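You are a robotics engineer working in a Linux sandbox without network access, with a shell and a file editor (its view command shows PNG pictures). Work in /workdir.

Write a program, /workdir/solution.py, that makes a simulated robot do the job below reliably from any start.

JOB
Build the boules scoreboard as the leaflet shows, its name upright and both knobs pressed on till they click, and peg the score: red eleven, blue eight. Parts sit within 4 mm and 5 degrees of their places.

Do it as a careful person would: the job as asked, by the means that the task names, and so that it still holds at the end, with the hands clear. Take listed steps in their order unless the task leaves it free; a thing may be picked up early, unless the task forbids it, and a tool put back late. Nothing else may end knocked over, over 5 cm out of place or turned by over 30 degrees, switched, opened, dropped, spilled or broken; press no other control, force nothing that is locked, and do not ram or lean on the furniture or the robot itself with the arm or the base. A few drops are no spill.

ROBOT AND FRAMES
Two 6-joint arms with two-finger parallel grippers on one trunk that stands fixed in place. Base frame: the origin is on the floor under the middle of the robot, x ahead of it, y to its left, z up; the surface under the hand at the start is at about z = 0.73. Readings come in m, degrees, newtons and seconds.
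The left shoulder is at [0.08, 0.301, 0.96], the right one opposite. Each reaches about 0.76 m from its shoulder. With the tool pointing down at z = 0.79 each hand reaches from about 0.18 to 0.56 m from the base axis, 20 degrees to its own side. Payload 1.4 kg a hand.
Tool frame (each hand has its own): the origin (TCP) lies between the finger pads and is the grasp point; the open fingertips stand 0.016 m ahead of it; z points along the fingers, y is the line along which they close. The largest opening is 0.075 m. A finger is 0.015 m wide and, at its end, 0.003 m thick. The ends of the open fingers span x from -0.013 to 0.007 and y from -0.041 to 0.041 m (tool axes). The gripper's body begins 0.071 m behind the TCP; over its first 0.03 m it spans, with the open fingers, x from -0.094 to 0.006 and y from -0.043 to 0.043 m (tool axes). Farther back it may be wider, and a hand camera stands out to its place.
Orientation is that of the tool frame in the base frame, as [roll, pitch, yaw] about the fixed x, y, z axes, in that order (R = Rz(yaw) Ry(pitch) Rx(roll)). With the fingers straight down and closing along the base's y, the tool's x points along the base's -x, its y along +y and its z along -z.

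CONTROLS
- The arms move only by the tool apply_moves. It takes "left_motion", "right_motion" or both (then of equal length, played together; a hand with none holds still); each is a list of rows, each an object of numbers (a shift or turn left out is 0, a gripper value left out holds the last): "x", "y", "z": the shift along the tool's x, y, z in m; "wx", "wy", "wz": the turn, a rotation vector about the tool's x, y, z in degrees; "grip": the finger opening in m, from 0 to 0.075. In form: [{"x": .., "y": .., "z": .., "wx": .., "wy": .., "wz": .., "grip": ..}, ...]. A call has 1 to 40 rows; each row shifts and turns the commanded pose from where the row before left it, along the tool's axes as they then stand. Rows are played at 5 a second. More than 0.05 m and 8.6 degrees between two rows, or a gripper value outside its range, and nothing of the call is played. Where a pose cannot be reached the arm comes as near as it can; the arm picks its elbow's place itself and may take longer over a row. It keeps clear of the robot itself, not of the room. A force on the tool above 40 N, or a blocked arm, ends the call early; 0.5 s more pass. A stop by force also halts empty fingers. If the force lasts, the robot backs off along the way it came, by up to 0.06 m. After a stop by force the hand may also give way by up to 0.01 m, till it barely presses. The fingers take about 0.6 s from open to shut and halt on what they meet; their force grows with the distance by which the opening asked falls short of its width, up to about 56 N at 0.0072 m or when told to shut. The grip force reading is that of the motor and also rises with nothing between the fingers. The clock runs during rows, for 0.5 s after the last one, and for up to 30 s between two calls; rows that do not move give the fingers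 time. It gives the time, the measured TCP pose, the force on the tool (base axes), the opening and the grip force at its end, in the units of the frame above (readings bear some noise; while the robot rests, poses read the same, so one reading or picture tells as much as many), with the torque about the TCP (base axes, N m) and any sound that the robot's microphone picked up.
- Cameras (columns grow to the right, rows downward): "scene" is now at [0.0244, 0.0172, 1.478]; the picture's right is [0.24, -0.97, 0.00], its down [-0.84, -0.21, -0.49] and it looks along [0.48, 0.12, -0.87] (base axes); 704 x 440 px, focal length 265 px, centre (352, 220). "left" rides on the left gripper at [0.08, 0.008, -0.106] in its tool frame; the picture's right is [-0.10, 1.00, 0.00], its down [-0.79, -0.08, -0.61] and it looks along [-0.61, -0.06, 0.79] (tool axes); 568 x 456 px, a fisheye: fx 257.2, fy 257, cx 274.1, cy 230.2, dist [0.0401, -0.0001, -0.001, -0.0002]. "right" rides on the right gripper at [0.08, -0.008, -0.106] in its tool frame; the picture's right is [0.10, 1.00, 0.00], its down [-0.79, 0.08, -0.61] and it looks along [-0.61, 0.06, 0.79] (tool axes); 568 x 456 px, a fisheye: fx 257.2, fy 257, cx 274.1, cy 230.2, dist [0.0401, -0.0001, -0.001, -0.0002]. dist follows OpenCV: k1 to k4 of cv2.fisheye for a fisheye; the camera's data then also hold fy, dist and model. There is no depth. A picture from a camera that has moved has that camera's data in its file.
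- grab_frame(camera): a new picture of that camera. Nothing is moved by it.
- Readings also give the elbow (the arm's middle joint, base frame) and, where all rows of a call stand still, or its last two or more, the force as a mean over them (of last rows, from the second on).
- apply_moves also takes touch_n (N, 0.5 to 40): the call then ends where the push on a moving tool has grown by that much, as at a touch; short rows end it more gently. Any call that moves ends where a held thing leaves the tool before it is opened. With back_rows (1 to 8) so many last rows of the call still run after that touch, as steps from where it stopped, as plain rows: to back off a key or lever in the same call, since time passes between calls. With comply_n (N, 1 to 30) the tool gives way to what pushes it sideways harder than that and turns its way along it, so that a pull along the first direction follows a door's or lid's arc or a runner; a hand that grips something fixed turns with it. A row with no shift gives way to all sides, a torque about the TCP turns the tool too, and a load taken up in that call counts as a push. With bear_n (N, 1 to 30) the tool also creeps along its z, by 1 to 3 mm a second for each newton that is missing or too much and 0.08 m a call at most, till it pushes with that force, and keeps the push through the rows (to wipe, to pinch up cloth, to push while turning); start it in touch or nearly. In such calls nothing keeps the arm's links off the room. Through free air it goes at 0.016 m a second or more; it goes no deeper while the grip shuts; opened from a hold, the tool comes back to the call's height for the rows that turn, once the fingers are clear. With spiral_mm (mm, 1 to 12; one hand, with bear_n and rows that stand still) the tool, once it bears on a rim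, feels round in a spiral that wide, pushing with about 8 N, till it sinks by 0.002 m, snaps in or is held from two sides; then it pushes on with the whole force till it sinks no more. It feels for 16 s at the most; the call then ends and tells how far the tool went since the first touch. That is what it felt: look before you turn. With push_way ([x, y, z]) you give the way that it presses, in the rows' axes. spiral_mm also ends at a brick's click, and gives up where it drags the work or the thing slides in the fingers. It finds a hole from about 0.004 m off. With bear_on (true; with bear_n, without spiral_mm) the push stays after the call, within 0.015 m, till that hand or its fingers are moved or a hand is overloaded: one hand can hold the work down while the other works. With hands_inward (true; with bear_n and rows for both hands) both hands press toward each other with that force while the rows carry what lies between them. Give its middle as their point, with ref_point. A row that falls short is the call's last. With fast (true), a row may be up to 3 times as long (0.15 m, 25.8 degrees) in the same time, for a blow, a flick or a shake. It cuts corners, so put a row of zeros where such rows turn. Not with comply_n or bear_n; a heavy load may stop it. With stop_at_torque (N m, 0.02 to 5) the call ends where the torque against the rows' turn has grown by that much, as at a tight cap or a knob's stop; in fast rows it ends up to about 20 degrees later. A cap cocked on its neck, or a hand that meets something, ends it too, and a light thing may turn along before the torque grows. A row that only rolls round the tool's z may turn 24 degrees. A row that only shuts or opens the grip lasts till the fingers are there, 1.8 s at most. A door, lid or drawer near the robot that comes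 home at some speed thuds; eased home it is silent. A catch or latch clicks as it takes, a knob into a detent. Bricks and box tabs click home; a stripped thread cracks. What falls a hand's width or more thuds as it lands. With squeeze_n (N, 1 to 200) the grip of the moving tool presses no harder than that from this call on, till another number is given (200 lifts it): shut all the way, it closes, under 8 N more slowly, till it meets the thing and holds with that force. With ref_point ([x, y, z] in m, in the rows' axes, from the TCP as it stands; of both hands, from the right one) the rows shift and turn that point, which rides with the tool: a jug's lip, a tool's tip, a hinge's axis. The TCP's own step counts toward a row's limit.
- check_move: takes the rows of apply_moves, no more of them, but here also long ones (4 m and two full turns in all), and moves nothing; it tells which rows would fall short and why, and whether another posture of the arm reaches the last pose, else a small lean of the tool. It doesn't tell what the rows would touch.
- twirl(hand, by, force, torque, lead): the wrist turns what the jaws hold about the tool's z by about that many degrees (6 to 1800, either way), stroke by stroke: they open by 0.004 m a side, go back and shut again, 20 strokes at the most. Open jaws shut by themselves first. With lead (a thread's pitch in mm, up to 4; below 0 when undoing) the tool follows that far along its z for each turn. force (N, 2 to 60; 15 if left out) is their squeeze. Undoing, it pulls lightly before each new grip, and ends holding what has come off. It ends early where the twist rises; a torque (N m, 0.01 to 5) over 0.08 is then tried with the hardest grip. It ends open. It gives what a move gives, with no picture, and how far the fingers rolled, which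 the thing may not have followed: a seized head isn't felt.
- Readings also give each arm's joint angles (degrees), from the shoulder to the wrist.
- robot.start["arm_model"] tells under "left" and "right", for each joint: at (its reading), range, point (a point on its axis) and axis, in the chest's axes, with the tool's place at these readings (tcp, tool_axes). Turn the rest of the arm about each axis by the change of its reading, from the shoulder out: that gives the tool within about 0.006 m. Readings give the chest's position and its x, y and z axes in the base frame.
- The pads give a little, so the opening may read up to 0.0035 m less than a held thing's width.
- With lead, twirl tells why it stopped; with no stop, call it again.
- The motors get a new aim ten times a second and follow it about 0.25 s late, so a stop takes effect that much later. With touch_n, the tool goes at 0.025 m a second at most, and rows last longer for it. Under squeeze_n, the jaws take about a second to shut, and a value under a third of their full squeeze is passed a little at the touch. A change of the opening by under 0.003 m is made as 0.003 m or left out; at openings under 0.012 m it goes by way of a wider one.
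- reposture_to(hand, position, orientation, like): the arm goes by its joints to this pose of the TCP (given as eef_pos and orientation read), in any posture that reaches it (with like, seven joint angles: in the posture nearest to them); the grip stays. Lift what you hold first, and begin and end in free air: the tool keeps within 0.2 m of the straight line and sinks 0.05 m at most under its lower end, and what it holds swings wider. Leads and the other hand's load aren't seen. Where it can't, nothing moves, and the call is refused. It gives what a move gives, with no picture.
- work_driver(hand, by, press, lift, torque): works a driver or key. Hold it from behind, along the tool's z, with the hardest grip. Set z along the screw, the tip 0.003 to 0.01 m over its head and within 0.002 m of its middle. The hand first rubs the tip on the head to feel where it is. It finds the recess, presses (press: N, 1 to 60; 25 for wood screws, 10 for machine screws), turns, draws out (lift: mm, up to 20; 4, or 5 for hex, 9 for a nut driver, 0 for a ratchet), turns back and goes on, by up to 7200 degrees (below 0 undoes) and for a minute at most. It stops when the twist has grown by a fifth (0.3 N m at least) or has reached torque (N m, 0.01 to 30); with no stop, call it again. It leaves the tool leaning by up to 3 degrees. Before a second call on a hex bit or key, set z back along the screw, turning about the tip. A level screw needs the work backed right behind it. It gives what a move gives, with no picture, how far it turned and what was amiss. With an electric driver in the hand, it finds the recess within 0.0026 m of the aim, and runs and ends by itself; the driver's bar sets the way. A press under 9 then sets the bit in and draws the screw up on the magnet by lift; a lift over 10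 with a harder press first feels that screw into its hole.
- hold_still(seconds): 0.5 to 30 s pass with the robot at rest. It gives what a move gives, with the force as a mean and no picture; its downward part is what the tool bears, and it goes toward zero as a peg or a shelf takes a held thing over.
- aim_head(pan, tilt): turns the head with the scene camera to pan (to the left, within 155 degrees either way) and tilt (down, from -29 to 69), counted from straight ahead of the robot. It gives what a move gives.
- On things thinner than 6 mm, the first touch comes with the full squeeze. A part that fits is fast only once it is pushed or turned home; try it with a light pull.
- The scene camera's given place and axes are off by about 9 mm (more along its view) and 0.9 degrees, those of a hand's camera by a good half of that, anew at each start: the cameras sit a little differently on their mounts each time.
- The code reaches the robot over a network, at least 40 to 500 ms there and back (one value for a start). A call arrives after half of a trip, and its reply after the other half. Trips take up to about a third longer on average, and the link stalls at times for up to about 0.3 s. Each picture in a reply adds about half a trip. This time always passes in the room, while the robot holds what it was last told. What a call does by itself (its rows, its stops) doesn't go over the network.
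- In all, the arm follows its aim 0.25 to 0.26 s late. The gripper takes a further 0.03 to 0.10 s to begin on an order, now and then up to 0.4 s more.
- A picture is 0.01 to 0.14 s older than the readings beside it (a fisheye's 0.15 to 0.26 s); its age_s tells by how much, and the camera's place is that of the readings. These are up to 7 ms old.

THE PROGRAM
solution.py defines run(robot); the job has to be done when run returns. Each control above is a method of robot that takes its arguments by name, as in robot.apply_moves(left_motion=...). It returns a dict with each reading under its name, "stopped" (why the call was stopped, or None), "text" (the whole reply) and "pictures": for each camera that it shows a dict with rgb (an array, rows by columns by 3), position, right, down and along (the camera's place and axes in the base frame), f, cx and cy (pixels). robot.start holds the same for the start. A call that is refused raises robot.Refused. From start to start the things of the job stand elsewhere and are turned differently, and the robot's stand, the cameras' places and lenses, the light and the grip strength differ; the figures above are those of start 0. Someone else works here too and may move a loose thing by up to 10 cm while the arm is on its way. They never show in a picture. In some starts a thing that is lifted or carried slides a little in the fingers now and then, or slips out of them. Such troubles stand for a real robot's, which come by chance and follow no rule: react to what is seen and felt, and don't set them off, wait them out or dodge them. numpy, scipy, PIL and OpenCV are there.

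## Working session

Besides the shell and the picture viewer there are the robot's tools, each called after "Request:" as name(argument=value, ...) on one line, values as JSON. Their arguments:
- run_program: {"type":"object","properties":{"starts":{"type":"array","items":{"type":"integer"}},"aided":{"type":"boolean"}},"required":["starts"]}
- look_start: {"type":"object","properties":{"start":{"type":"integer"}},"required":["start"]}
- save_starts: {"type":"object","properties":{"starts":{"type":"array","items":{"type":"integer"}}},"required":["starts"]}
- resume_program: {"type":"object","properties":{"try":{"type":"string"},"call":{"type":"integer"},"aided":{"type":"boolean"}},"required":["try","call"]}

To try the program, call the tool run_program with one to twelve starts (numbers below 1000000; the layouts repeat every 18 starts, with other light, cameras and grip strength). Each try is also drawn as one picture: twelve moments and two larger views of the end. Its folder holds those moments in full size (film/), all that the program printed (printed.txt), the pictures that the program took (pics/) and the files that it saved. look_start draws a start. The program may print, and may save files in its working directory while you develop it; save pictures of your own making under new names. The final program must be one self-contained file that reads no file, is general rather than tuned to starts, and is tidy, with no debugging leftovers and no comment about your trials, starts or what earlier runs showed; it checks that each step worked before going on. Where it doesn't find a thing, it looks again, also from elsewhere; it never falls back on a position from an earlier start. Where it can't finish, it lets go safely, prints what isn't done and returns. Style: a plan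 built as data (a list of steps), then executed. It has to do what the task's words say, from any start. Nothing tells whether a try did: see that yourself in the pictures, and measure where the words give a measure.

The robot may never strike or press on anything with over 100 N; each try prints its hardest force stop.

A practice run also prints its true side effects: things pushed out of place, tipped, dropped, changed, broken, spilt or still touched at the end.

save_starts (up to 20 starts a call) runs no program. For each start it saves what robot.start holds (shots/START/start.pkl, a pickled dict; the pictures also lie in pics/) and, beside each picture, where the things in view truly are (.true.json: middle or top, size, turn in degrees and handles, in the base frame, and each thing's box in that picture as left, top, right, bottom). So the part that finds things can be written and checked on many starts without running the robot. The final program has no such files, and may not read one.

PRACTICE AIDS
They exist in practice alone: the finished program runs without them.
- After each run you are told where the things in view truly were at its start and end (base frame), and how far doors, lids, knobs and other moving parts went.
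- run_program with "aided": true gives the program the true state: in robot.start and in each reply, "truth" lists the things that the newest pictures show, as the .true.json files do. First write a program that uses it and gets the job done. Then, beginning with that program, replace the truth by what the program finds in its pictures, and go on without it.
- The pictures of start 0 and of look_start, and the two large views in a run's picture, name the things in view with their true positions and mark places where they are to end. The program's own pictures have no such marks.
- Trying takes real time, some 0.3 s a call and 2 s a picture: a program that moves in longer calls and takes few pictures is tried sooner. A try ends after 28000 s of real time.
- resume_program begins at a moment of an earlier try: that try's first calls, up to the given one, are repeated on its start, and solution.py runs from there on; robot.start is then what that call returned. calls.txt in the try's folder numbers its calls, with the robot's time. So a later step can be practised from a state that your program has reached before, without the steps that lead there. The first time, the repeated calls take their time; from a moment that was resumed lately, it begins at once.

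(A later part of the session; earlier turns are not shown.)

```bash
cd /workdir; cat src/g_grips.py
```

```text
# ---------------------------------------------------------------- the board, and grips that lead there

@dataclass
class Seat:
    """A part's place on the board."""
    pose: np.ndarray         # in the foot's frame
    bases: tuple = ()        # the parts that it goes into
    depth: float = 0.0       # how far it goes in
    tips: tuple = ((0, 0, 0),)       # the part's points that go in first
    sway: tuple = (0.8, 0.0)         # degrees of tilt and spin that help it in
    touch: float = 1.5       # newtons with which it feels for the hole
    way: tuple = (0, 0, -1)  # in the part's frame
    slides: tuple = (0.0,)   # how far short of its place it may be let go
    clicks: bool = False


def make_seats():
    """In the leaflet's order."""
    posts = {colour + " post": move(mortise(colour) * MM) for colour in SIDE}
    centre = sum(posts.values()) / 2
    seats = {"foot": Seat(np.eye(4), depth=0.02)}
    seats.update({name: Seat(pose, ("foot",), TENON * MM, [-TENON * MM * Z], (0.8, 1.5)) for name, pose in posts.items()})
    seats["slate"] = Seat(centre, tuple(posts), POST_HEIGHT * MM, [-0.041 * X, 0.041 * X], (0.3, 1.2), 1.0,
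                          slides=(0, 0.01, 0.02, 0.03, 0.045))
    seats["name bar"] = Seat(centre @ shift(z=POST_HEIGHT * MM), tuple(posts), 0.034, [-0.065 * X, 0.065 * X], (0.5, 0.8))
    for number, (name, pose) in zip(("first", "second"), posts.items()):
        seats[number + " knob"] = Seat(pose @ shift(z=(POST_HEIGHT + BAR_HEIGHT) * MM), (name,), 0.010, clicks=True)
    seats["chalk"] = Seat(move(np.r_[CHALK_HOLE, FOOT_TOP - 16] * MM), ("foot",), 0.016, touch=1.0)
    seats["jack"] = Seat(move(np.r_[RING, 41.5] * MM), ("foot",), 0.004, [-0.0145 * Z], touch=0.8)
    for number, colour, (name, pose) in zip(("first", "second"), SIDE, posts.items()):
        seats[number + " peg"] = Seat(pose @ move(score_hole(SCORE[colour]) * MM) @ LYING, (name,), 0.016, [0.016 * Z],
                                      touch=0.7, way=Z)
    return seats


SEATS = make_seats()
STANDOFF, LIFT, REGRASP = 0.045, 0.03, 5.0


class Stop:
    """Where a part is taken or left: its equally good poses, their ways out and their costs."""

    def __init__(self, kind, pose, out=LIFT * Z, slides=(0.0,)):
        slides = np.repeat(slides, len(kind.twins))
        self.twins = np.resize(kind.twins, (len(slides), 4, 4))
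        self.poses = move(slides[:, None] * unit(out)) @ pose @ self.twins
        self.outs, self.slides = out - slides[:, None] * unit(out), slides


def seat_stop(name, board):
    seat = SEATS[name]
    return Stop(KINDS[PARTS[name]], board @ seat.pose, -(board @ seat.pose)[:3, :3] @ seat.way * (seat.depth + 0.02), seat.slides)


@dataclass
class Leg:
    """One carry of a part: the grip is on the part turned by twin; it ends in one of a stop's poses."""
    arm: Arm
    grip: Grip
    twin: np.ndarray
    stop: Stop
    choice: int


class Transfer:
    """Finds the arm and grip that take a part to its goal, by way of free spots on the table where need be.

    Costs are kept in rows with a column for each arm and grip.
    """

    def __init__(self, arms, body, things):
        self.arms, self.body, self.things = arms, body, [thing for thing in things if thing is not body]
        self.holder = next((arm for arm in arms if arm.load is body), None)
        grips = list(body.kind.grips)
        if self.holder:
            # A foot that has drooped in the fingers comes level again as it is set down.
            grips.append(Grip(self.holder.grip if body.name == "foot" else inv(body.rel), self.holder.gap, 0.0))
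        self.columns, self.grips = list(itertools.product(arms, grips)), np.array([grip.pose for grip in grips])
        self.gap = min(max(grip.width for grip in grips) + 2 * body.kind.spare, OPEN)
        self.spheres = hand_spheres(self.gap)
        bulky = self.spheres[self.spheres[:, 3] > 0.018]
        fits = distances(apply(self.grips, bulky[:, :3]), bulky[:, 3], blocks_of([(body.shape, np.eye(4))])) > 0.003
        self.fixed = np.tile([grip.cost if fit else np.inf for grip, fit in zip(grips, fits)], 2)
        if self.holder:
            self.fixed[[len(grips) - 1, -1]] = np.inf

    def costs(self, stop, exact=True, wanted=None):
        """The cost of each column at a stop, and its best pose; only exact ones heed what is in the way."""
        tools, rows = stop.poses[:, None] @ self.grips, []
        outs = np.broadcast_to(stop.outs[:, None], tools[..., :3, 3].shape)
        lowest = (tools[..., 2, :3] @ self.spheres[:, :3].T - self.spheres[:, 3]).min(-1) + tools[..., 2, 3]
        checks = [(0, 0), (0, 1), (1, 0), (0, 0.2), (0.4, 0), (0, 0.5)]
        # Limits are eased for a part in the hand, which never sits quite as it was planned.
        ease = 0.002 if self.holder else 0.0
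        for arm, some in zip(self.arms, np.ones((2, 1), bool) if wanted is None else wanted.reshape(2, -1)):
            live = (tools[..., 2, 2] < 0.35) & (lowest > TABLE - 0.0005 - ease) & some
            cost, space = np.zeros(live.shape), Space(arm, self.gap, self.things)
            for back, out in checks if exact else checks[:2]:
                q = arm.angles(move(out * outs[live]) @ tools[live] @ shift(z=-back * STANDOFF))
                slack = arm.chain.slack(q)
                here = np.where(slack > 4 - 1000 * ease, 2 * ramp(slack, 22, 4) + np.abs(q[:, 4] - 90) / 60 + np.abs(q[:, 5]) / 200, np.inf)
                k = np.isfinite(here)
                if exact and k.any():
                    gaps, freedom = space.gaps(q[k], tips_down=True), space.freedom(q[k])
                    here[k] += np.where(np.minimum(gaps - 0.001, freedom) > -ease, 2 * ramp(gaps, 0.012, 0) + ramp(freedom, 0.015, 0), np.inf)
                cost[live] = np.maximum(cost[live], here)
                live &= np.isfinite(cost)
            rows.append(np.where(live, cost + stop.slides[:, None] / 0.012, np.inf))
        return np.hstack(rows).min(0), np.hstack(rows).argmin(0)

    def source(self):
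        """The cost of having the part in each column's grip, and the twin to take."""
        if self.holder:
            held = [arm is self.holder and grip is self.columns[-1][1] for arm, grip in self.columns]
            return np.where(held, 0, np.inf), np.zeros(len(held), int)
        costs, twins = self.costs(Stop(self.body.kind, self.body.pose))
        return costs + self.fixed, twins

    def outlook(self, spots):
        """A rough cost of having the part in each column's grip, regrasps included."""
        held, C = self.source()[0], np.array([self.costs(stop, exact=False)[0] for stop in spots])
        for _ in range(2 if spots else 0):
            held = np.minimum(held, (C + (C + held).min(1, keepdims=True)).min(0) + self.fixed + REGRASP)
        return held

    def plan(self, goal, spots, direct=True):
        """The next leg of the way; spots gives the free spots when they are needed."""
        start, twins = self.source()
        stops, tables = [goal], [self.costs(goal)]
        column, best = int(np.argmin(start + tables[0][0])), 0
        if not direct or (start + tables[0][0])[column] > REGRASP + 4:
            stops += spots()
            tables += [self.costs(stop, exact=False) for stop in stops[1:]]
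            column, best = self._detour(start, stops, tables, direct)
        return Leg(*self.columns[column], self.body.kind.twins[twins[column]], stops[best], tables[best][1][column])

    def _detour(self, start, stops, tables, direct):
        """The first column and stop of the cheapest way with up to three regrasps; stops get exact when they are chosen."""
        exact = {0}
        while True:
            C = np.array([table[0] for table in tables])
            levels = [np.r_[0, np.full(len(C) - 1, np.inf)]]
            for _ in range(3):
                onward = (C + levels[-1][:, None]).min(0)
                levels.append(np.r_[0, (C[1:] + onward + self.fixed).min(1) + REGRASP])
            entry, chain = start, []
            for level in levels[::-1]:
                totals = C + level[:, None] + entry
                totals[0] += 0 if direct or chain else np.inf
                stop, column = np.unravel_index(np.argmin(totals), totals.shape)
                if np.isinf(totals[stop, column]):
                    raise Trouble("no grip leads there")
                chain.append((int(column), int(stop)))
                entry = C[stop] + self.fixed
                if stop == 0:
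                    break
            rough = {stop for _, stop in chain} - exact
            if not rough:
                return chain[0]
            for stop in rough:
                tables[stop] = self.costs(stops[stop])
            exact |= rough


@dataclass(eq=False)
class Ghost:
    """A shape where a thing is going to be."""
    shape: Shape
    pose: np.ndarray


WORK_ROOM = Shape().box((-150, -95, 0), (150, 110, 220))


class Table:
    """The stretch of table that the things stand on, and the board's site on it."""

    def __init__(self, world, random):
        self.world, self.random, self.site = world, random, None
        points = [apply(thing.pose, corners(*block))[:, :2] for thing in world.known() for block in thing.shape.blocks]
        self.bounds = ConvexHull(np.vstack(points)).equations

    def carries(self, body, poses):
        points = apply(poses, corners(*body.shape.blocks[0]))[..., :2]
        return (points @ self.bounds[:, :2].T + self.bounds[:, 2]).max((-1, -2)) < 0.02

    def fixtures(self):
        return [thing for thing in self.world.known() if not thing.kind.grips or thing.parent is self.world.things["holder"]]

    def in_the_way(self, body, sites):
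        """Whether a loose thing lies where the board is to be built; those that go in first may lie closer."""
        spheres = body.shape.spheres()
        centres = apply(inv(sites) @ body.pose, spheres[:, :3])
        shape, margin = (KINDS["foot"].shape, 0.025) if "post" in body.name else (WORK_ROOM, 0.0)
        return distances(centres, spheres[:, 3], blocks_of([(shape, np.eye(4))])) < margin

    def spots(self, body, count=240, things=None):
        """Free places to lay a part down in."""
        if body.name == "slate":
            return []
        uniform = self.random.uniform
        poses = shift(uniform(0.1, 0.65, 6000), uniform(-0.5, 0.7, 6000), TABLE) @ turn(Z, uniform(0, 360, 6000)) @ body.kind.rests[0]
        poses = poses[self.carries(body, poses)]
        others = [thing for thing in self.world.known() if thing is not body] if things is None else things
        if self.site is not None and body.name != "foot":
            others = others + [Ghost(KINDS["foot"].shape if "post" in body.name else WORK_ROOM, self.site)]
        return [Stop(body.kind, pose) for pose in poses[~self.world.crowded(body, poses, 0.03, others)][:count]]

    def choose_site(self):
        """Where all parts go in most easily, and the fewest have to be moved out of the way."""
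        things, fixtures = self.world.things, self.fixtures()
        x, y, yaw = grid(np.arange(0.34, 0.54, 0.02), np.arange(-0.2, 0.55, 0.025), np.arange(-150, 10, 10))
        sites = shift(x, y, TABLE) @ turn(Z, yaw)
        sites = sites[self.carries(things["foot"], sites) & ~self.world.crowded(things["foot"], sites, 0.04, fixtures)]
        loose = [body for body in self.world.known() if body not in fixtures and body.name != "foot"]
        totals = sum(REGRASP * self.in_the_way(body, sites) for body in loose) + np.zeros(len(sites))
        names = [name for name in ("slate", "red post", "blue post", "foot", "jack", "name bar", "chalk", "first peg", "second peg")
                 if things[name].known]
        transfers = {name: Transfer(self.world.arms, things[name], fixtures) for name in names}
        outlooks = {name: transfers[name].outlook(self.spots(things[name], 60, fixtures)) for name in names}

        def cost(name, site, exact):
            before = [other for other in SEATS if name != "foot" and list(SEATS).index(other) < list(SEATS).index(name)]
            transfers[name].things = [thing for thing in fixtures if thing.name not in before + [name]]
            transfers[name].things += [Ghost(things[other].shape, site @ SEATS[other].pose) for other in before]
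            return min((transfers[name].costs(seat_stop(name, site), exact, np.isfinite(outlooks[name]))[0] + outlooks[name]).min(), 50)

        for some, exact, keep in ((names[:1], False, 400), (names[1:4], False, 120), (names[:3], True, 16), (names[3:], True, 1)):
            totals = totals + [sum(cost(name, site, exact) for name in some) for site in sites]
            best = np.argsort(totals)[:keep]
            sites, totals = sites[best], totals[best]
        self.site, self.total = sites[0], totals[0]
```

```bash
cd /workdir; cat src/h_job.py; cat dev/x1.py dev/trace.py dev/build.sh dev/tr
```

```text
# ---------------------------------------------------------------- the job

def seat_pose(things, name):
    """Where a part belongs, going by the parts that it goes into."""
    seat = SEATS[name]
    poses = [things[base].pose @ inv(SEATS[base].pose) @ seat.pose for base in seat.bases]
    if len(poses) == 1:
        return poses[0]
    left, right = (apply(pose, tip + seat.depth * Z) for pose, tip in zip(poses, seat.tips))
    x, z = unit(right - left), unit(sum(poses)[:3, 2])
    return frame([x, np.cross(z, x), z], (left + right) / 2 - seat.depth * z)


class Fitting:
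    """A held part on the way into its seat, where it is to be let go so far short."""

    def __init__(self, things, arm, twin, short):
        self.things, self.arm, self.twin, self.short = things, arm, twin, short
        self.body, self.seat = arm.load, SEATS[arm.load.name]

    @property
    def home(self):
        return seat_pose(self.things, self.body.name)

    @property
    def way(self):
        return self.home[:3, :3] @ self.seat.way

    @property
    def tip(self):
        """In the tool's frame."""
        return apply(self.body.rel @ inv(self.twin), np.mean(self.seat.tips, 0))

    @property
    def out(self):
        """How far the part has still to go."""
        return (apply(self.aim(0.0), self.tip) - apply(self.arm.tool.pose, self.tip)) @ self.way

    def aim(self, out):
        """The tool's pose with the part in line with its seat and so far out of it."""
        return move(-out * self.way) @ self.home @ self.twin @ inv(self.body.rel)


class Job(Mover):
    """The steps that the plan is made of."""

    def __init__(self, robot):
        super().__init__(World(robot))
        self.things, self.table = self.world.things, None

    # ------------------------------------------------------------ finding things

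    def look(self, *cameras):
        """New pictures; loose things that aren't where they were are sought in them."""
        views = self.world.look(*cameras)
        for body in self.world.known():
            if body.parent is None and self.world.confirmed(body) is False:
                self.world.seek(body, views)
        return views

    def survey(self):
        """Looks over the table with the arms out of the way, then from the hands till all things are found."""
        world = self.world
        for arm in world.arms:
            self.travel(arm, arm.polar(-arm.chain.side * heading(arm.tool.pose[:3, 3] - arm.chain.base), 0.2, 0.99, 10))
            self.park(arm)
        rounds = [None, (35, 5), (-5, -30), (70, 35), (-35, 5), (15, -15)]
        for k, outwards in enumerate(rounds):
            for arm, outward in zip(world.arms, outwards or ()):
                self.travel(arm, arm.polar(outward, 0.28, 1.02, 28, 20 * (-1) ** k))
            views = self.look(*HANDS) if outwards else self.look("scene")
            for name, body in self.things.items():
                if not body.known and name not in IN_HOLDER:
                    world.search(body, views)
            missing = [name for name, body in self.things.items() if not body.known]
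            if k >= 2 and not missing:
                break
        else:
            raise Trouble("can't find: " + ", ".join(missing))
        self.table = Table(world, self.random)
        self.table.choose_site()

    # ------------------------------------------------------------ taking and leaving

    def take(self, body, leg):
        arm, grip, planned = leg.arm, leg.twin @ leg.grip.pose, body.pose
        self.park(self.other(arm))
        self.fingers(arm, leg.grip.width + 2 * body.kind.spare)
        self.travel(arm, arm.angles(planned @ grip @ shift(z=-STANDOFF)))
        for back, tolerance in ((0.028, 0.004), (0.018, 0.0015)):
            self.look(arm.hand)
            distance, degrees = apart(body.pose @ grip, planned @ grip)
            if not body.known or distance > 0.02 or degrees > 12:
                raise Trouble(body.name + " has moved")
            self.settle(arm, body.pose @ grip @ shift(z=-back), tolerance)
        self.approach(arm, body.pose @ grip, 0.0013)
        self.fingers(arm, 0.0, squeeze_n=body.kind.squeeze)
        if not -0.005 < arm.gap - leg.grip.width < 0.003:
            self.fingers(arm, leg.grip.width + 2 * body.kind.spare)
            self.glide(arm, arm.tool.pose @ shift(z=-STANDOFF))
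            raise Trouble("missed " + body.name)
        # The pads centre the thing and square it up.
        slip = untwist(inv(body.pose @ grip) @ arm.tool.pose) * (1, 0, 1, 0, 1, 0)
        held = leg.grip.pose @ twist(slip)
        body.settle(arm.tool, inv(held), spread((1.5, 0.4, 1.5), (1, 2, 1), held) + spread(0.2, 0.1))
        arm.load, arm.burden, arm.grip = body, body.kind.weight, held
        self.approach(arm, shift(z=LIFT) @ arm.tool.pose, 0.007)
        self.look(arm.hand)
        self.check_load(arm)

    def check_load(self, arm):
        if arm.gap < min(grip.width for grip in arm.load.kind.grips) / 3:
            raise Trouble(arm.load.name + " slipped out")

    def release(self, arm):
        """Opens the fingers and draws them back."""
        self.fingers(arm, arm.gap + 2 * arm.load.kind.spare)
        arm.load = None
        self.glide(arm, arm.tool.pose @ shift(z=-STANDOFF))

    def put(self, arm, pose):
        """Lays the held thing down on the table with the tool in a pose."""
        body = arm.load
        self.travel(arm, arm.angles(shift(z=LIFT) @ pose))
        self.look(arm.hand)
        self.check_load(arm)
        self.settle(arm, shift(z=0.012) @ pose, 0.003)
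        self.approach(arm, shift(z=-0.001) @ pose, 0.0025)
        self.relax(arm)
        self.world.lay(body, at_rest(body, body.pose), spread((2, 2, 0.2), (0.1, 0.1, 2)))
        self.release(arm)
        self.look(arm.hand)

    # ------------------------------------------------------------ putting together

    def insert(self, fitting):
        arm, body, seat, watcher = fitting.arm, fitting.body, fitting.seat, self.other(fitting.arm)
        self.travel(arm, arm.angles(fitting.aim(seat.depth + 0.02)))
        across = arm.camera.pose[:3, 3]
        for _ in range(4):
            swept = [(shape, move(fitting.way * deeper) @ T) for shape, T in arm.solids() for deeper in (0.02, fitting.out)]
            self.observe(watcher, apply(fitting.home, np.array(seat.tips)) - seat.depth * fitting.way, across, swept)
            for above, tolerance in ((0.008, 0.003), (0.005, 0.0012)):
                self.look(*HANDS)
                self.check_load(arm)
                self.settle(arm, fitting.aim(seat.depth + above), tolerance, fitting.tip)
            if self.enter(fitting):
                break
            across = watcher.camera.pose[:3, 3]
            self.withdraw(fitting)
        else:
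            raise Trouble(body.name + " won't go in")
        self.look(*HANDS)
        if seat.clicks:
            self.press(fitting)
        if not fitting.short:
            self.relax(arm)
        base = self.things[seat.bases[0]]
        body.settle(base, inv(base.pose) @ fitting.home, spread(0.4, 0.6))
        self.release(arm)
        self.look(*HANDS)

    def enter(self, fitting):
        """Feels a part into its seat; whether it went all the way."""
        arm, seat, stalls = fitting.arm, fitting.seat, 0
        self.glide(arm, fitting.aim(seat.depth - 0.002), 0.05)
        while stalls < 4:
            out = fitting.out
            inside = seat.depth - out
            if out < fitting.short + (0.003 if stalls > 1 or fitting.short else 0.002 if stalls else 0.001):
                return True
            if inside > 0.003 and not stalls:
                self.glide(arm, fitting.aim(max(out - min(2 * inside, 0.02), fitting.short - 0.003)), 0.1)
            else:
                radius = 0.001 if inside > 0.003 else 0.002 + 0.001 * stalls
                self.stir(arm, fitting.aim(out), fitting.tip, fitting.way, seat.touch * (1 + stalls / 2), radius, seat.sway)
            stalls = 0 if fitting.out < out - 0.001 else stalls + 1
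        return False

    def withdraw(self, fitting):
        """Works a part back out of its seat."""
        arm, seat = fitting.arm, fitting.seat
        for _ in range(6 + int(seat.depth / 0.012)):
            out = fitting.out
            if out > seat.depth + 0.004:
                return
            self.glide(arm, fitting.aim(out + 0.012), 0.1)
            if fitting.out < out + 0.004:
                self.stir(arm, fitting.aim(fitting.out), fitting.tip, fitting.way, -seat.touch, 0.001, seat.sway)
        raise Trouble(fitting.body.name + " is stuck")

    def press(self, fitting):
        """Presses ever harder till it clicks."""
        arm, q = fitting.arm, fitting.arm.angles(fitting.aim(0.0))
        rest = arm.orders([q], rubs=False)[0]
        for force in range(6, 37, 3):
            order = rest + arm.strain(q, force * fitting.way, fitting.tip)
            if self.play(arm, np.linspace(arm.order, order, 4)[1:]).get("heard"):
                return
        raise Trouble("no click")

    def bring(self, name, aside=False):
        """Takes a part to its place, or only out of the way."""
        body = self.things[name]
        for _ in range(8):
            board = self.table.site if name == "foot" or aside else seat_pose(self.things, name) @ inv(SEATS[name].pose)
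            goal = seat_stop(name, board)
            if body.parent is None:
                self.world.lay(body, at_rest(body, body.pose), spread((2, 2, 0.2), (0.1, 0.1, 2)))
            leg = Transfer(self.world.arms, body, self.world.known()).plan(goal, lambda: self.table.spots(body), not aside)
            if leg.arm.load is not body:
                self.take(body, leg)
            elif leg.stop is goal and name != "foot":
                return self.insert(Fitting(self.things, leg.arm, goal.twins[leg.choice], goal.slides[leg.choice]))
            else:
                self.put(leg.arm, leg.stop.poses[leg.choice] @ leg.grip.pose)
                if aside or leg.stop is goal:
                    return
        raise Trouble("too many regrasps")

    def clear_site(self):
        for body in self.world.known():
            if body not in self.table.fixtures() and body.name != "foot" and self.table.in_the_way(body, self.table.site):
                self.bring(body.name, aside=True)

def experiment(robot):
    job = Job(robot)
    job.survey(); job.clear_site()
    for n in SEATS:
        for k in range(3):
            try:
                job.bring(n); break
            except Trouble as e:
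                print(n, e)
                if 'has moved' not in str(e) and 'missed' not in str(e): return


# ---- development only
import pickle, time, traceback, sys
np.set_printoptions(precision=2, suppress=True, linewidth=200)

class Logged:
    def __init__(self, robot):
        self._r, self._f = robot, open('log.pkl', 'wb')
        self.start, self.Refused, self.n, self.pics, self.clock, self.truth = robot.start, robot.Refused, 0, 0, 0.0, {}
        pickle.dump(('start', {}, robot.start), self._f)
    def note(self, *a):
        pickle.dump(('note', a, None), self._f); self._f.flush()
    def __getattr__(self, name):
        def call(**kw):
            self.n += 1
            try:
                r = getattr(self._r, name)(**kw)
            except self.Refused as e:
                pickle.dump((name, kw, {'refused': str(e)}), self._f); say('REFUSED', e)
                raise
            s = dict(r); self.clock = r.get('clock', self.clock)
            s['pictures'] = {c: dict(p, rgb=cv2.imencode('.png', np.asarray(p['rgb']))[1]) for c, p in r.get('pictures', {}).items()}
            if name != 'grab_frame': s.pop('truth', None)
            else:
                th = r.get('truth') or []
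                self.truth[kw['camera']] = th['things'] if isinstance(th, dict) else th
            pickle.dump((name, kw, s), self._f); self._f.flush()
            odd = [k + ': ' + str(v) for k, v in r.items() if 'joints allow' not in k and not k.startswith(('left_', 'right_', 'chest', 'head')) and k not in ('text', 'pictures', 'truth', 'clock', 'stopped')]
            if name != 'grab_frame' and (odd or r['stopped']): say('REPLY', r['stopped'], odd)
            return r
        return call

LOG, DEPTH, TRACE, T0 = None, 0, None, time.time()
def say(*a):
    global TRACE
    TRACE = TRACE or open('trace.txt', 'w')
    print('%4d %4.0f %4.0f' % (LOG.n, LOG.clock, time.time() - T0), ' ' * DEPTH, *a, file=TRACE, flush=True)

def brief(a):
    if isinstance(a, Body): return a.name
    if isinstance(a, Arm): return a.hand
    if isinstance(a, Leg): return '%s grip %s z%s' % (a.arm.hand, (a.grip.pose[:3, 3] * 1e3).round(), a.grip.pose[:3, 2].round(2))
    if isinstance(a, (str, float, int, bool)): return str(a)
    return ''

def traced(cls, name, after=None):
    f = getattr(cls, name)
    def g(self, *a, **k):
        global DEPTH
        if after is None: say(name, *[brief(x) for x in a], *['%s=%s' % (n, brief(v)) for n, v in k.items()])
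        DEPTH += 1; n0 = LOG.n
        try:
            r = f(self, *a, **k)
        except Trouble as e:
            say('!', name, repr(e)); raise
        finally:
            DEPTH -= 1
        if after: after(self, r, LOG.n - n0, *a, **k)
        return r
    setattr(cls, name, g)

def snapshot(w):
    return dict(things={n: (b.pose, b.known, getattr(b.parent, 'name', None) if isinstance(b.parent, Body) else 'hand' if b.parent else None) for n, b in w.things.items()},
                cameras={n: c.pose for n, c in w.cameras.items()}, tools={a.hand: a.tool.pose for a in w.arms}, q={a.hand: a.q for a in w.arms})

def off_seat(job, body):
    if body.name not in SEATS or body.name == 'foot' or not job.table: return ''
    S = seat_pose(job.things, body.name); F = job.things['foot'].pose[:3, :3]
    if norm(S[:3, 3] - body.pose[:3, 3]) > 0.22: return ''
    P = min((body.pose @ t for t in body.kind.twins), key=lambda P: apart(P, S)[1])
    return '%s off %s rot %s' % (body.name, F.T @ (P[:3, 3] - S[:3, 3]) * 1e3, np.degrees(F.T @ untwist(P @ inv(S))[3:]))

def after_look(job, views, n, *cams):
    w = job.world; LOG.note('look', cams, snapshot(w))
    short = lambda n: n[0] + n.split()[-1][:3] if ' ' in n else n[:4]
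    say('look', ','.join(cams), ' '.join('%s %s' % (short(b.name), '/'.join('%.0f' % (100 * f.quality) + ('!' if f.surprise > 20 else '') for f in b.fits)) for b in w.known() if b.fits),
        *[off_seat(job, a.load) for a in w.arms if a.load])

def after_settle(job, r, n, arm, pose, tolerance, point=(0, 0, 0)):
    say('settle', n, 'miss', ((apply(arm.tool.pose, point) - apply(pose, point)) * 1e3).round(1), 'deg %.2f' % apart(pose, arm.tool.pose)[1], 'trim', arm.trim.round(1))

FIT = None
def state(job, arm):
    f = FIT
    if f is None or f.arm is not arm or arm.load is not f.body: return ''
    R = f.home[:3, :3]; A = f.aim(0.0)
    return 'tip %s rot %s' % ((R.T @ (apply(arm.tool.pose, f.tip) - apply(A, f.tip)) * 1e3).round(1), np.degrees(R.T @ untwist(arm.tool.pose @ inv(A))[3:]).round(1))

def after_glide(job, r, n, arm, pose, pace=0.25):
    say('glide miss', ((arm.tool.pose[:3, 3] - pose[:3, 3]) * 1e3).round(1), 'deg %.1f' % apart(pose, arm.tool.pose)[1], state(job, arm))

def after_stir(job, r, n, arm, pose, point, way, force, radius, sway=0):
    say('stir %.1fN r%.0f' % (force, radius * 1e3), state(job, arm))

def after_relax(job, r, n, arm):
    say('relax', state(job, arm))

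def after_play(job, r, n, arm, *a, **k):
    if sys._getframe(2).f_code.co_name == 'press': say('push', state(job, arm), 'F', r[arm.hand + '_force'], 'lead', (arm.order - arm.joints.q).round(1))

_fit = Fitting.__init__
def _fit2(self, *a, **k):
    global FIT
    _fit(self, *a, **k); FIT = self
Fitting.__init__ = _fit2

def after_fingers(job, r, n, arm, gap, **k):
    say('fingers %.1f -> %.1f force %.0f' % (gap * 1e3, arm.gap * 1e3, r[arm.hand + '_gripper_force']))

def after_search(w, r, n, body, *a, **k):
    say('search', body.name, r, body.centre[:2] * 1e3 if r else '')

def world_state(w):
    M = w.kalman.members
    return dict(P=w.kalman.P.copy(), whites={n: w.whites.get(c) for n, c in w.cameras.items()}, loads=[(a.load and a.load.name, a.burden, a.grip) for a in w.arms], gaps=[a.gap for a in w.arms],
                members=[(m.values, m.way, m.q) if isinstance(m, Joints) else (M.index(m.parent) if m.parent else None, m.rel, getattr(m, 'known', None)) for m in M])
EVENTS, LOOKING = [], False
def log_states():
    settle, look = Frame.settle, Job.look
    def settle2(self, parent, rel, covariance):
        if isinstance(self, Body) and not LOOKING and self.name != 'jaws':
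            M = self.kalman.members; EVENTS.append((LOG.n, self.name, M.index(parent) if parent else None, rel, covariance))
        settle(self, parent, rel, covariance)
    def look2(job, *cams):
        global LOOKING
        LOG.note('state', cams, dict(world_state(job.world), events=list(EVENTS), site=job.table and job.table.site)); EVENTS.clear(); LOOKING = True
        try: return look(job, *cams)
        finally: LOOKING = False
    Frame.settle, Job.look = settle2, look2
def install():
    log_states()
    for n in ('survey', 'take', 'put', 'insert', 'enter', 'bring', 'release', 'observe', 'clear_site', 'recover', 'withdraw', 'press', 'brace', 'verify'):
        if hasattr(Job, n): traced(Job, n)
    traced(Job, 'look', after_look); traced(Job, 'settle', after_settle); traced(Job, 'glide', after_glide); traced(Job, 'fingers', after_fingers)
    traced(Job, 'stir', after_stir); traced(Job, 'relax', after_relax); traced(Job, 'play', after_play)
    traced(World, 'search', after_search)
    traced(Table, 'choose_site', lambda t, r, n: say('site', t.site[:2, 3], heading(t.site[:3, 0])))

def run(robot):
    global LOG
    LOG = Logged(robot); install()
    try:
        experiment(LOG)
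    except Exception:
        say(traceback.format_exc()); print(traceback.format_exc()[-300:])
#!/bin/bash
cd /workdir
if [ -n "$1" ]; then cat src/[a-z]_*.py dev/trace.py dev/$1.py > solution.py; else cat src/[a-z]_*.py > solution.py; fi
python -c "import solution" && rm -rf __pycache__
#!/bin/bash
# tr run from to ; L=1 keeps the fit lists
awk -v a=${2:-0} -v b=${3:-99999} '($1+0>=a && $1+0<=b)' /workdir/runs/$1/trace.txt | grep -v 'joints allow' | sed -E 's/^ *([0-9]+) +[0-9]+ +[0-9]+ +/\1 /; s/\[ +/[/g; s/([0-9.]) +/\1 /g; s/ +\]/]/g; s/-0\. /0 /g; s/\. / /g; s/\.\]/]/g; s/glide miss/gl/; s/settle ([0-9]) miss/se\1/' | if [ -z "$L" ]; then sed -E '/ look /s/ [a-z]{4} [0-9!/]+//g; s/ trim .*//'; else cat; fi | cut -c1-${W:-200}
```

```bash
cd /workdir; cat src/e_arms.py
```

```text
# ---------------------------------------------------------------- the arms

def read_pose(reply, hand):
    T = move(reply[hand + "_eef_pos"])
    T[:3, :3] = Rotation.from_euler("xyz", reply[hand + "_orientation"], degrees=True).as_matrix()
    return T


def hand_spheres(gap):
    """Spheres round the fingers, the palm and the camera, in the tool's frame."""
    rows = []
    for (z, far, thick), side in itertools.product(FINGER_PROFILE, (-1, 1)):
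        rows += [(x, side * (gap / MM + thick) / 2, z, thick / 2) for x in np.linspace(far + thick / 2, 8 - thick / 2, 3)]
    rows += [(x, y, -85, 25) for x in (-73, -43, -13) for y in (-23, 0, 23)]
    rows += [(-44, 0, z, 38) for z in (-125, -155, -185)]
    rows += [(x, 0, -122, 19) for x in (5, 30, 55)] + [(86, y, -117, 21) for y in (-7, 7)]
    return np.array(rows) * MM


class Arm:
    """An arm with its hand and camera. Each joint is a spring with friction, so its command has to lead it."""
    STIFFNESS = np.array([1.4, 1.4, 1.4, 0.175, 0.175, 0.175])      # N m a degree
    FRICTION = np.array([0.2, 0.3, 0.32, 0.33, 0.3, 0.28])          # degrees

    def __init__(self, kalman, start, hand):
        self.hand, self.chain = hand, Chain(start, hand)
        self.order = self.chain.angles(read_pose(start, hand))
        self.trim, self.burden, self.grip = np.zeros(6), 0.0, None
        self.joints = Joints(kalman, self.chain, self.order)
        self.jitter = Frame(kalman, self.joints)
        self.tool = Frame(kalman, self.jitter, covariance=spread(0.8, 0.25))
        mount = CAMERA_MOUNTS[hand]
        self.camera = Frame(kalman, self.tool, mount, spread((5, 2.5, 5), 0.35, inv(mount)))
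        self.jaws = Body(kalman, "jaws", Kind(jaw_shape(hand), "dark", [], SAME))
        self.jaws.parent, self.load = self.tool, None
        self.read(start)

    def read(self, reply):
        self.joints.read(self.chain.angles(read_pose(reply, self.hand)))
        self.jitter.settle(self.joints, np.eye(4), spread(0.12, 0.04))
        self.gap = reply[self.hand + "_finger_gap"]

    @property
    def q(self):
        return self.joints.true

    def angles(self, T):
        """True joint angles for true poses of the tool."""
        return self.chain.angles(move(-self.joints.values[:3]) @ T @ inv(self.tool.rel))

    def pose(self, q):
        return move(self.joints.values[:3]) @ self.chain.pose(q) @ self.tool.rel

    def polar(self, outward, radius, z, lean, roll=0.0):
        """Joint angles for a place round the arm's base, turned outward from straight ahead."""
        return self.angles(shift(*self.chain.base[:2]) @ turn(Z, -self.chain.side * outward) @ shift(radius, 0, z)
                           @ hand_axes(0, lean, roll))

    def spheres(self, q, hand, as_read=False):
        """Centres and radii along the arm, from the shoulder to the given spheres of the hand."""
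        shoulder, elbow, end, wrist, tool = self.chain.links(q + (self.joints.q - self.q) * as_read)
        parts = [(shoulder, [(0, 0, z, 0.052) for z in np.linspace(0, self.chain.upper, 6)]),
                 (elbow, [(x, 0, 0, 0.05) for x in np.linspace(0.05, self.chain.fore, 5)]),
                 (end, [(self.chain.neck, 0, z, 0.038) for z in (0.025, 0.065)]), (tool, hand)]
        centres = np.concatenate([apply(T, np.array(rows)[:, :3]) for T, rows in parts], -2)
        return centres + self.joints.values[:3] * (not as_read), np.concatenate([np.array(rows)[:, 3] for _, rows in parts])

    def solids(self):
        """What of the arm can hide things from a camera."""
        shoulder, elbow, end, _, _ = move(self.joints.values[:3]) @ np.array(self.chain.links(self.q))
        return ([(LIMB, shoulder @ turn(Y, -90)), (LIMB, elbow), (WRIST, end), (PALM, self.tool.pose)]
                + [(shape, self.tool.pose @ shift(y=side * self.gap / 2)) for side, shape in FINGERS.items()])

    def strain(self, q, force, point):
        """The leads at which the joints press with a force at a point of the tool."""
        lever = self.chain.pose(q)[:3, :3] @ point
        return np.degrees(self.chain.jacobian(q)).T @ np.r_[force, np.cross(lever, force)] / self.STIFFNESS

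    def give(self, q, way, point):
        """How far a point of the tool yields to one newton along a way."""
        return np.radians(self.strain(q, way, point) ** 2 @ self.STIFFNESS)

    def bias(self, q):
        """The leads that hold the arm and its load still."""
        return self.trim + (self.strain(q, self.burden * Z, self.load.rel[:3] @ np.r_[self.load.shape.middle, 1]) if self.load else 0)

    def friction(self, q):
        """The shoulder's grows with the weight that it holds out."""
        return self.FRICTION * (1 + np.eye(6)[1] * ramp(q[1], -20, 100) * 2.2)

    def orders(self, path, rubs=True):
        """The commands that make the joints follow a path of true angles."""
        orders, last = [], self.joints.q
        way = np.clip((self.order - last - self.bias(self.q)) / self.friction(last), -1, 1) * rubs
        for true in path:
            q = self.joints.reading_for(true)
            moves = np.abs(q - last) > 0.025
            way, last = np.where(moves, np.sign(q - last) * rubs, way), np.where(moves, q, last)
            orders.append(last + way * self.friction(q) + self.bias(true))
        return np.array(orders)

    def rows(self, orders):
        """Rows for commands, with the command that each one leads to; long steps are split."""
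        rows, last = [], self.order
        for order in np.clip(orders, self.chain.low + 0.3, self.chain.high - 0.3):
            distance, degrees = apart(self.chain.pose(last), self.chain.pose(order))
            for q in np.linspace(last, order, 2 + int(max(distance / 0.046, degrees / 8)))[1:]:
                step, last = untwist(inv(self.chain.pose(last)) @ self.chain.pose(q)), q
                rows.append((dict(zip(("x", "y", "z", "wx", "wy", "wz"), np.r_[step[:3], np.degrees(step[3:])].tolist())), q))
        return rows


# ---------------------------------------------------------------- the table as it is known

LOOSE = spread((12, 12, 0.2), (0.1, 0.1, 12))
NUDGED = spread((4, 4, 0.1), (0.05, 0.05, 4))


def at_rest(body, pose):
    """The nearest pose in which a thing lies on the table; a round thing is spun about its axis to suit."""
    if body.kind is KINDS["jack"]:
        pose = move(pose[:3, 3])
    elif body.kind.twins is ROUND and abs(pose[2, 2]) < 0.9:
        pose = pose @ turn(Z, heading(pose[2, :2]) + 90)
    rest = max(body.kind.rests, key=lambda rest: rest[2, :3] @ pose[2, :3])
    R = (pose @ inv(rest))[:3, :3]
    return shift(*apply(pose, body.shape.middle)[:2], TABLE) @ turn(Z, heading(R[:2, 0] + (R[1, 1], -R[0, 1]))) @ rest


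class World:
    """The robot's link, its cameras and all things on the table."""

    def __init__(self, robot):
        self.robot, self.kalman, self.whites = robot, Filter(), {}
        self.arms = [Arm(self.kalman, robot.start, hand) for hand in HANDS]
        self.cameras = {arm.hand: arm.camera for arm in self.arms}
        self.cameras["scene"] = Frame(self.kalman, None, Picture(robot.start["pictures"]["scene"]).given, spread((6, 6, 9), 0.7))
        self.things = {name: Body(self.kalman, name, KINDS[kind]) for name, kind in PARTS.items()}
        for name, place in IN_HOLDER.items():
            self.things[name].settle(self.things["holder"], move(np.array(place) * MM), spread((1, 0.6, 0.4), (1, 0.5, 0.5)))
        for hand in HANDS:
            self.track(View(self, self.cameras[hand], robot.start["pictures"][hand]))

    def known(self):
        return [body for body in self.things.values() if body.known]

    def family(self, body):
        return [body] + [other for other in self.things.values() if other is not body and other.rides_on(body)]

    def call(self, control, **arguments):
        try:
            reply = getattr(self.robot, control)(**arguments)
        except self.robot.Refused as refusal:
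            raise Trouble(str(refusal)) from refusal
        for arm in self.arms:
            arm.read(reply)
        return reply

    def hides(self, eye, points, but=()):
        solids = [(body.shape, body.pose, 0.0005) for body in self.known() if body not in but]
        solids += [(shape, T, 0.0015) for shape, T in [(TRUNK, np.eye(4))] + self.arms[0].solids() + self.arms[1].solids()]
        hidden = np.zeros(len(points), bool)
        for shape, T, grow in solids:
            T = inv(T)
            hidden |= shape.hides(apply(T, eye), apply(T, points), grow)
        return hidden

    def look(self, *cameras):
        """New pictures, with all known things matched in them."""
        self.call("hold_still", seconds=0.5)
        pictures = [self.robot.grab_frame(camera=camera)["pictures"][camera] for camera in cameras]
        views = [View(self, self.cameras[camera], data) for camera, data in zip(cameras, pictures)]
        for body in self.things.values():
            body.fits = []
        for view in views:
            self.track(view)
        return views

    def track(self, view):
        for arm in self.arms:
            if view.camera is arm.camera and arm.gap > OPEN - 0.001 and not arm.load:
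                self._follow(view, arm.jaws)
        # The clearest things come first, since each one tells better where the camera is.
        fits = [(view.fit(body), body) for body in self.known()]
        for _, body in sorted([pair for pair in fits if pair[0]], key=lambda pair: -pair[0].merit):
            self._follow(view, body)

    def _follow(self, view, body):
        fit = view.fit(body)
        if fit is None or fit.length < 20:
            return
        if body.known and fit.length > 50 and (fit.quality < 0.55 or fit.surprise > 20):
            shifted = self._leeway(body)
            other = view.fit(body, shifted)
            if other and other.quality > max(fit.quality + 0.1 * (fit.surprise <= 20) - 0.02, 0.5) and other.surprise < 16:
                body.loosen(shifted)
                fit = other
        body.fits.append(fit)
        if fit.quality > GOOD - 0.07 and fit.surprise < 30:
            trust = 0.05 if body.kind is KINDS["leaflet"] else float(ramp(fit.quality, 0.25, 0.6))
            self.kalman.update(view.coupling(body), trust * fit.H, trust * fit.b)

    def _leeway(self, body):
        """How a thing may have shifted unseen."""
        if body.parent is None:
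            R = np.kron(np.eye(2), body.pose[:3, :3].T)
            return R @ NUDGED @ R.T
        return spread(1.5, 2) if isinstance(body.parent, Body) else spread((4, 0.5, 4), (1, 8, 1), inv(body.rel))

    def lay(self, body, pose, covariance):
        """Takes a thing to lie on the table in a pose, with a covariance in the table's axes."""
        R = np.kron(np.eye(2), pose[:3, :3].T)
        body.settle(None, pose, R @ covariance @ R.T)

    def confirmed(self, body):
        """Whether the newest pictures showed it where it is thought to be; None if they couldn't show it."""
        fits = [fit for fit in body.fits if fit.length > 25]
        return sum(fit.merit for fit in fits) > 0 if fits else None

    def _seeds(self, view, body, rest, near):
        """Poses on the table where the picture has the thing's stuff in the thing's size."""
        pitch = 0.003
        outline = apply(rest, corners(*body.shape.blocks[0]))
        half, height = np.abs(outline[:, :2]).max(0), 0.7 * outline[:, 2].max() + 0.3 * outline[:, 2].min()
        x, y = np.meshgrid(np.arange(0.0, 0.9, pitch), np.arange(-0.55, 0.85, pitch))
        points = np.dstack([x, y, np.full(x.shape, TABLE + height)])
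        pixels = view.pixels(points)
        stuff, plain, dark = (sample(view.picture.likeness(cue), pixels) for cue in (body.kind.cue, "plain", "dark"))
        if body.kind.cue in SHADES:
            disc = cv2.getStructuringElement(cv2.MORPH_ELLIPSE, (2 * int(half.min() / pitch) + 11,) * 2)
            stuff = np.minimum(cv2.morphologyEx(stuff, cv2.MORPH_TOPHAT, disc), 1) * np.maximum(plain, 0.5)
        elif body.kind.cue == "brown":
            stuff *= ramp(dark, 0.5, 1.5)
        u, v = np.meshgrid(*[span(norm(half) + 0.012, pitch)] * 2)
        yaws = np.arange(0, 180, 15) if half.max() > 0.02 else np.zeros(1)
        scores = []
        for yaw in np.radians(yaws):
            out = np.maximum(np.abs(u * math.cos(yaw) + v * math.sin(yaw)) - half[0], np.abs(v * math.cos(yaw) - u * math.sin(yaw)) - half[1])
            inside, rim = out < -0.001, (out > 0.003) & (out < 0.012)
            scores.append(cv2.filter2D(stuff, -1, inside / inside.sum() - rim / rim.sum()) * cv2.filter2D(plain + 0.5, -1, rim / rim.sum()))
        best = np.max(scores, 0) * view.picture.shows(pixels) * (np.hypot(x - near[0], y - near[1]) < near[2])
        size = 2 * int(max(half.min(), 0.012) / pitch) + 1
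        rows, columns = np.nonzero((best == cv2.dilate(best, np.ones((size, size)))) & (best > 0.15))
        spots = points[rows, columns]
        reach = np.min([norm(spots[:, :2] - arm.chain.base[:2], axis=1) for arm in self.arms], 0)
        free = view.sees(spots) & (reach < 0.7 + 0.2 * (not body.kind.grips)) & ((spots[:, 0] > 0.17) | (np.abs(spots[:, 1]) > 0.45))
        ways = (0, 180) if len(yaws) > 1 else (0,) if abs(rest[2, 2]) > 0.9 else range(0, 360, 60)
        return [shift(spots[k, 0], spots[k, 1], TABLE) @ turn(Z, yaws[np.argmax(scores, 0)[rows[k], columns[k]]] + way) @ rest
                for k in np.argsort(-best[rows, columns] * free)[:min(free.sum(), 8 if len(ways) == 1 else 4)] for way in ways]

    def search(self, body, views, near=(0.4, 0.1, 1.0), rests=1):
        """Looks for a thing anywhere on the table near a place (x, y, radius); whether it was found."""
        family, found = self.family(body), []
        before = body.parent, body.rel, body.known
        for member in family:
            member.known = False
        seeds = [(view, pose) for view in views for rest in body.kind.rests[:rests] for pose in self._seeds(view, body, rest, near)]
        for member in family:
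            member.known = True
        body.parent = None
        for view, pose in seeds:
            R = np.kron(np.eye(2), pose[:3, :3].T)
            body.rel = pose
            wide = spread((5, 5, 0.2), (0.1, 0.1, 20)) if norm(np.ptp(body.shape.blocks[0], axis=0)) < 0.06 else LOOSE
            fit = view.match(body, pose, R @ wide @ R.T)
            if fit and fit.quality > GOOD - 0.07:
                body.rel = pose @ twist(fit.shift)
                if not self.crowded(body, body.rel, -0.004):
                    fits = [other.match(member, member.pose, spread(1.5, 1)) for other in views for member in family]
                    found.append((sum(fit.merit for fit in fits if fit), body.rel))
        merit, pose = max(found, key=lambda pair: pair[0], default=(0, None))
        if merit < 0.05 * math.sqrt(norm(np.ptp(body.shape.blocks[0], axis=0)) / MM) ** 1.3:
            body.parent, body.rel = before[:2]
            for member in family:
                member.known = False
            return False
        self.lay(body, pose, LOOSE if body.kind.shape.blocks[0][1][0] > 0.05 else spread((8, 8, 0.2), (0.5, 0.5, 10)))
        for member in family:
            member.fits = []
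            for view in views:
                self._follow(view, member)
        return True

    def seek(self, body, views):
        """Looks for a thing round its last place, which it keeps if it isn't found."""
        family = [member for member in self.family(body) if member.known]
        found = self.search(body, views, (*body.centre[:2], 0.16), len(body.kind.rests))
        for member in family:
            member.known = True
        return found

    def crowded(self, body, poses, margin, others=None):
        """Whether a thing in these poses comes nearer than a margin to others."""
        spheres = body.shape.spheres()
        others = [other for other in self.known() if not other.rides_on(body)] if others is None else others
        blocks = [(other.pose, *block) for other in others for block in other.shape.blocks]
        return distances(apply(poses, spheres[:, :3]), spheres[:, 3], blocks) < margin


def distances(centres, radii, blocks):
    """For each set of spheres, the least gap to any of the blocks (pose, low, high), up to 5 cm."""
    points, sizes = centres.reshape(-1, 3), np.broadcast_to(radii, centres.shape[:-1]).ravel()
    gaps = np.full(len(points), 0.05)
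    for T, low, high in blocks:
        middle, half = apply(T, (low + high) / 2), (high - low) / 2
        extent = np.abs(T[:3, :3]) @ half + 0.05
        k = np.nonzero(points[:, 2] - sizes < middle[2] + extent[2])[0]
        k = k[(np.abs(points[k, :2] - middle[:2]) - sizes[k, None] < extent[:2]).all(1)]
        if len(k):
            out = np.abs((points[k] - middle) @ T[:3, :3]) - half
            gaps[k] = np.minimum(gaps[k], norm(np.maximum(out, 0), axis=1) + np.minimum(out.max(1), 0) - sizes[k])
    return gaps.reshape(centres.shape[:-1]).min(-1)
```

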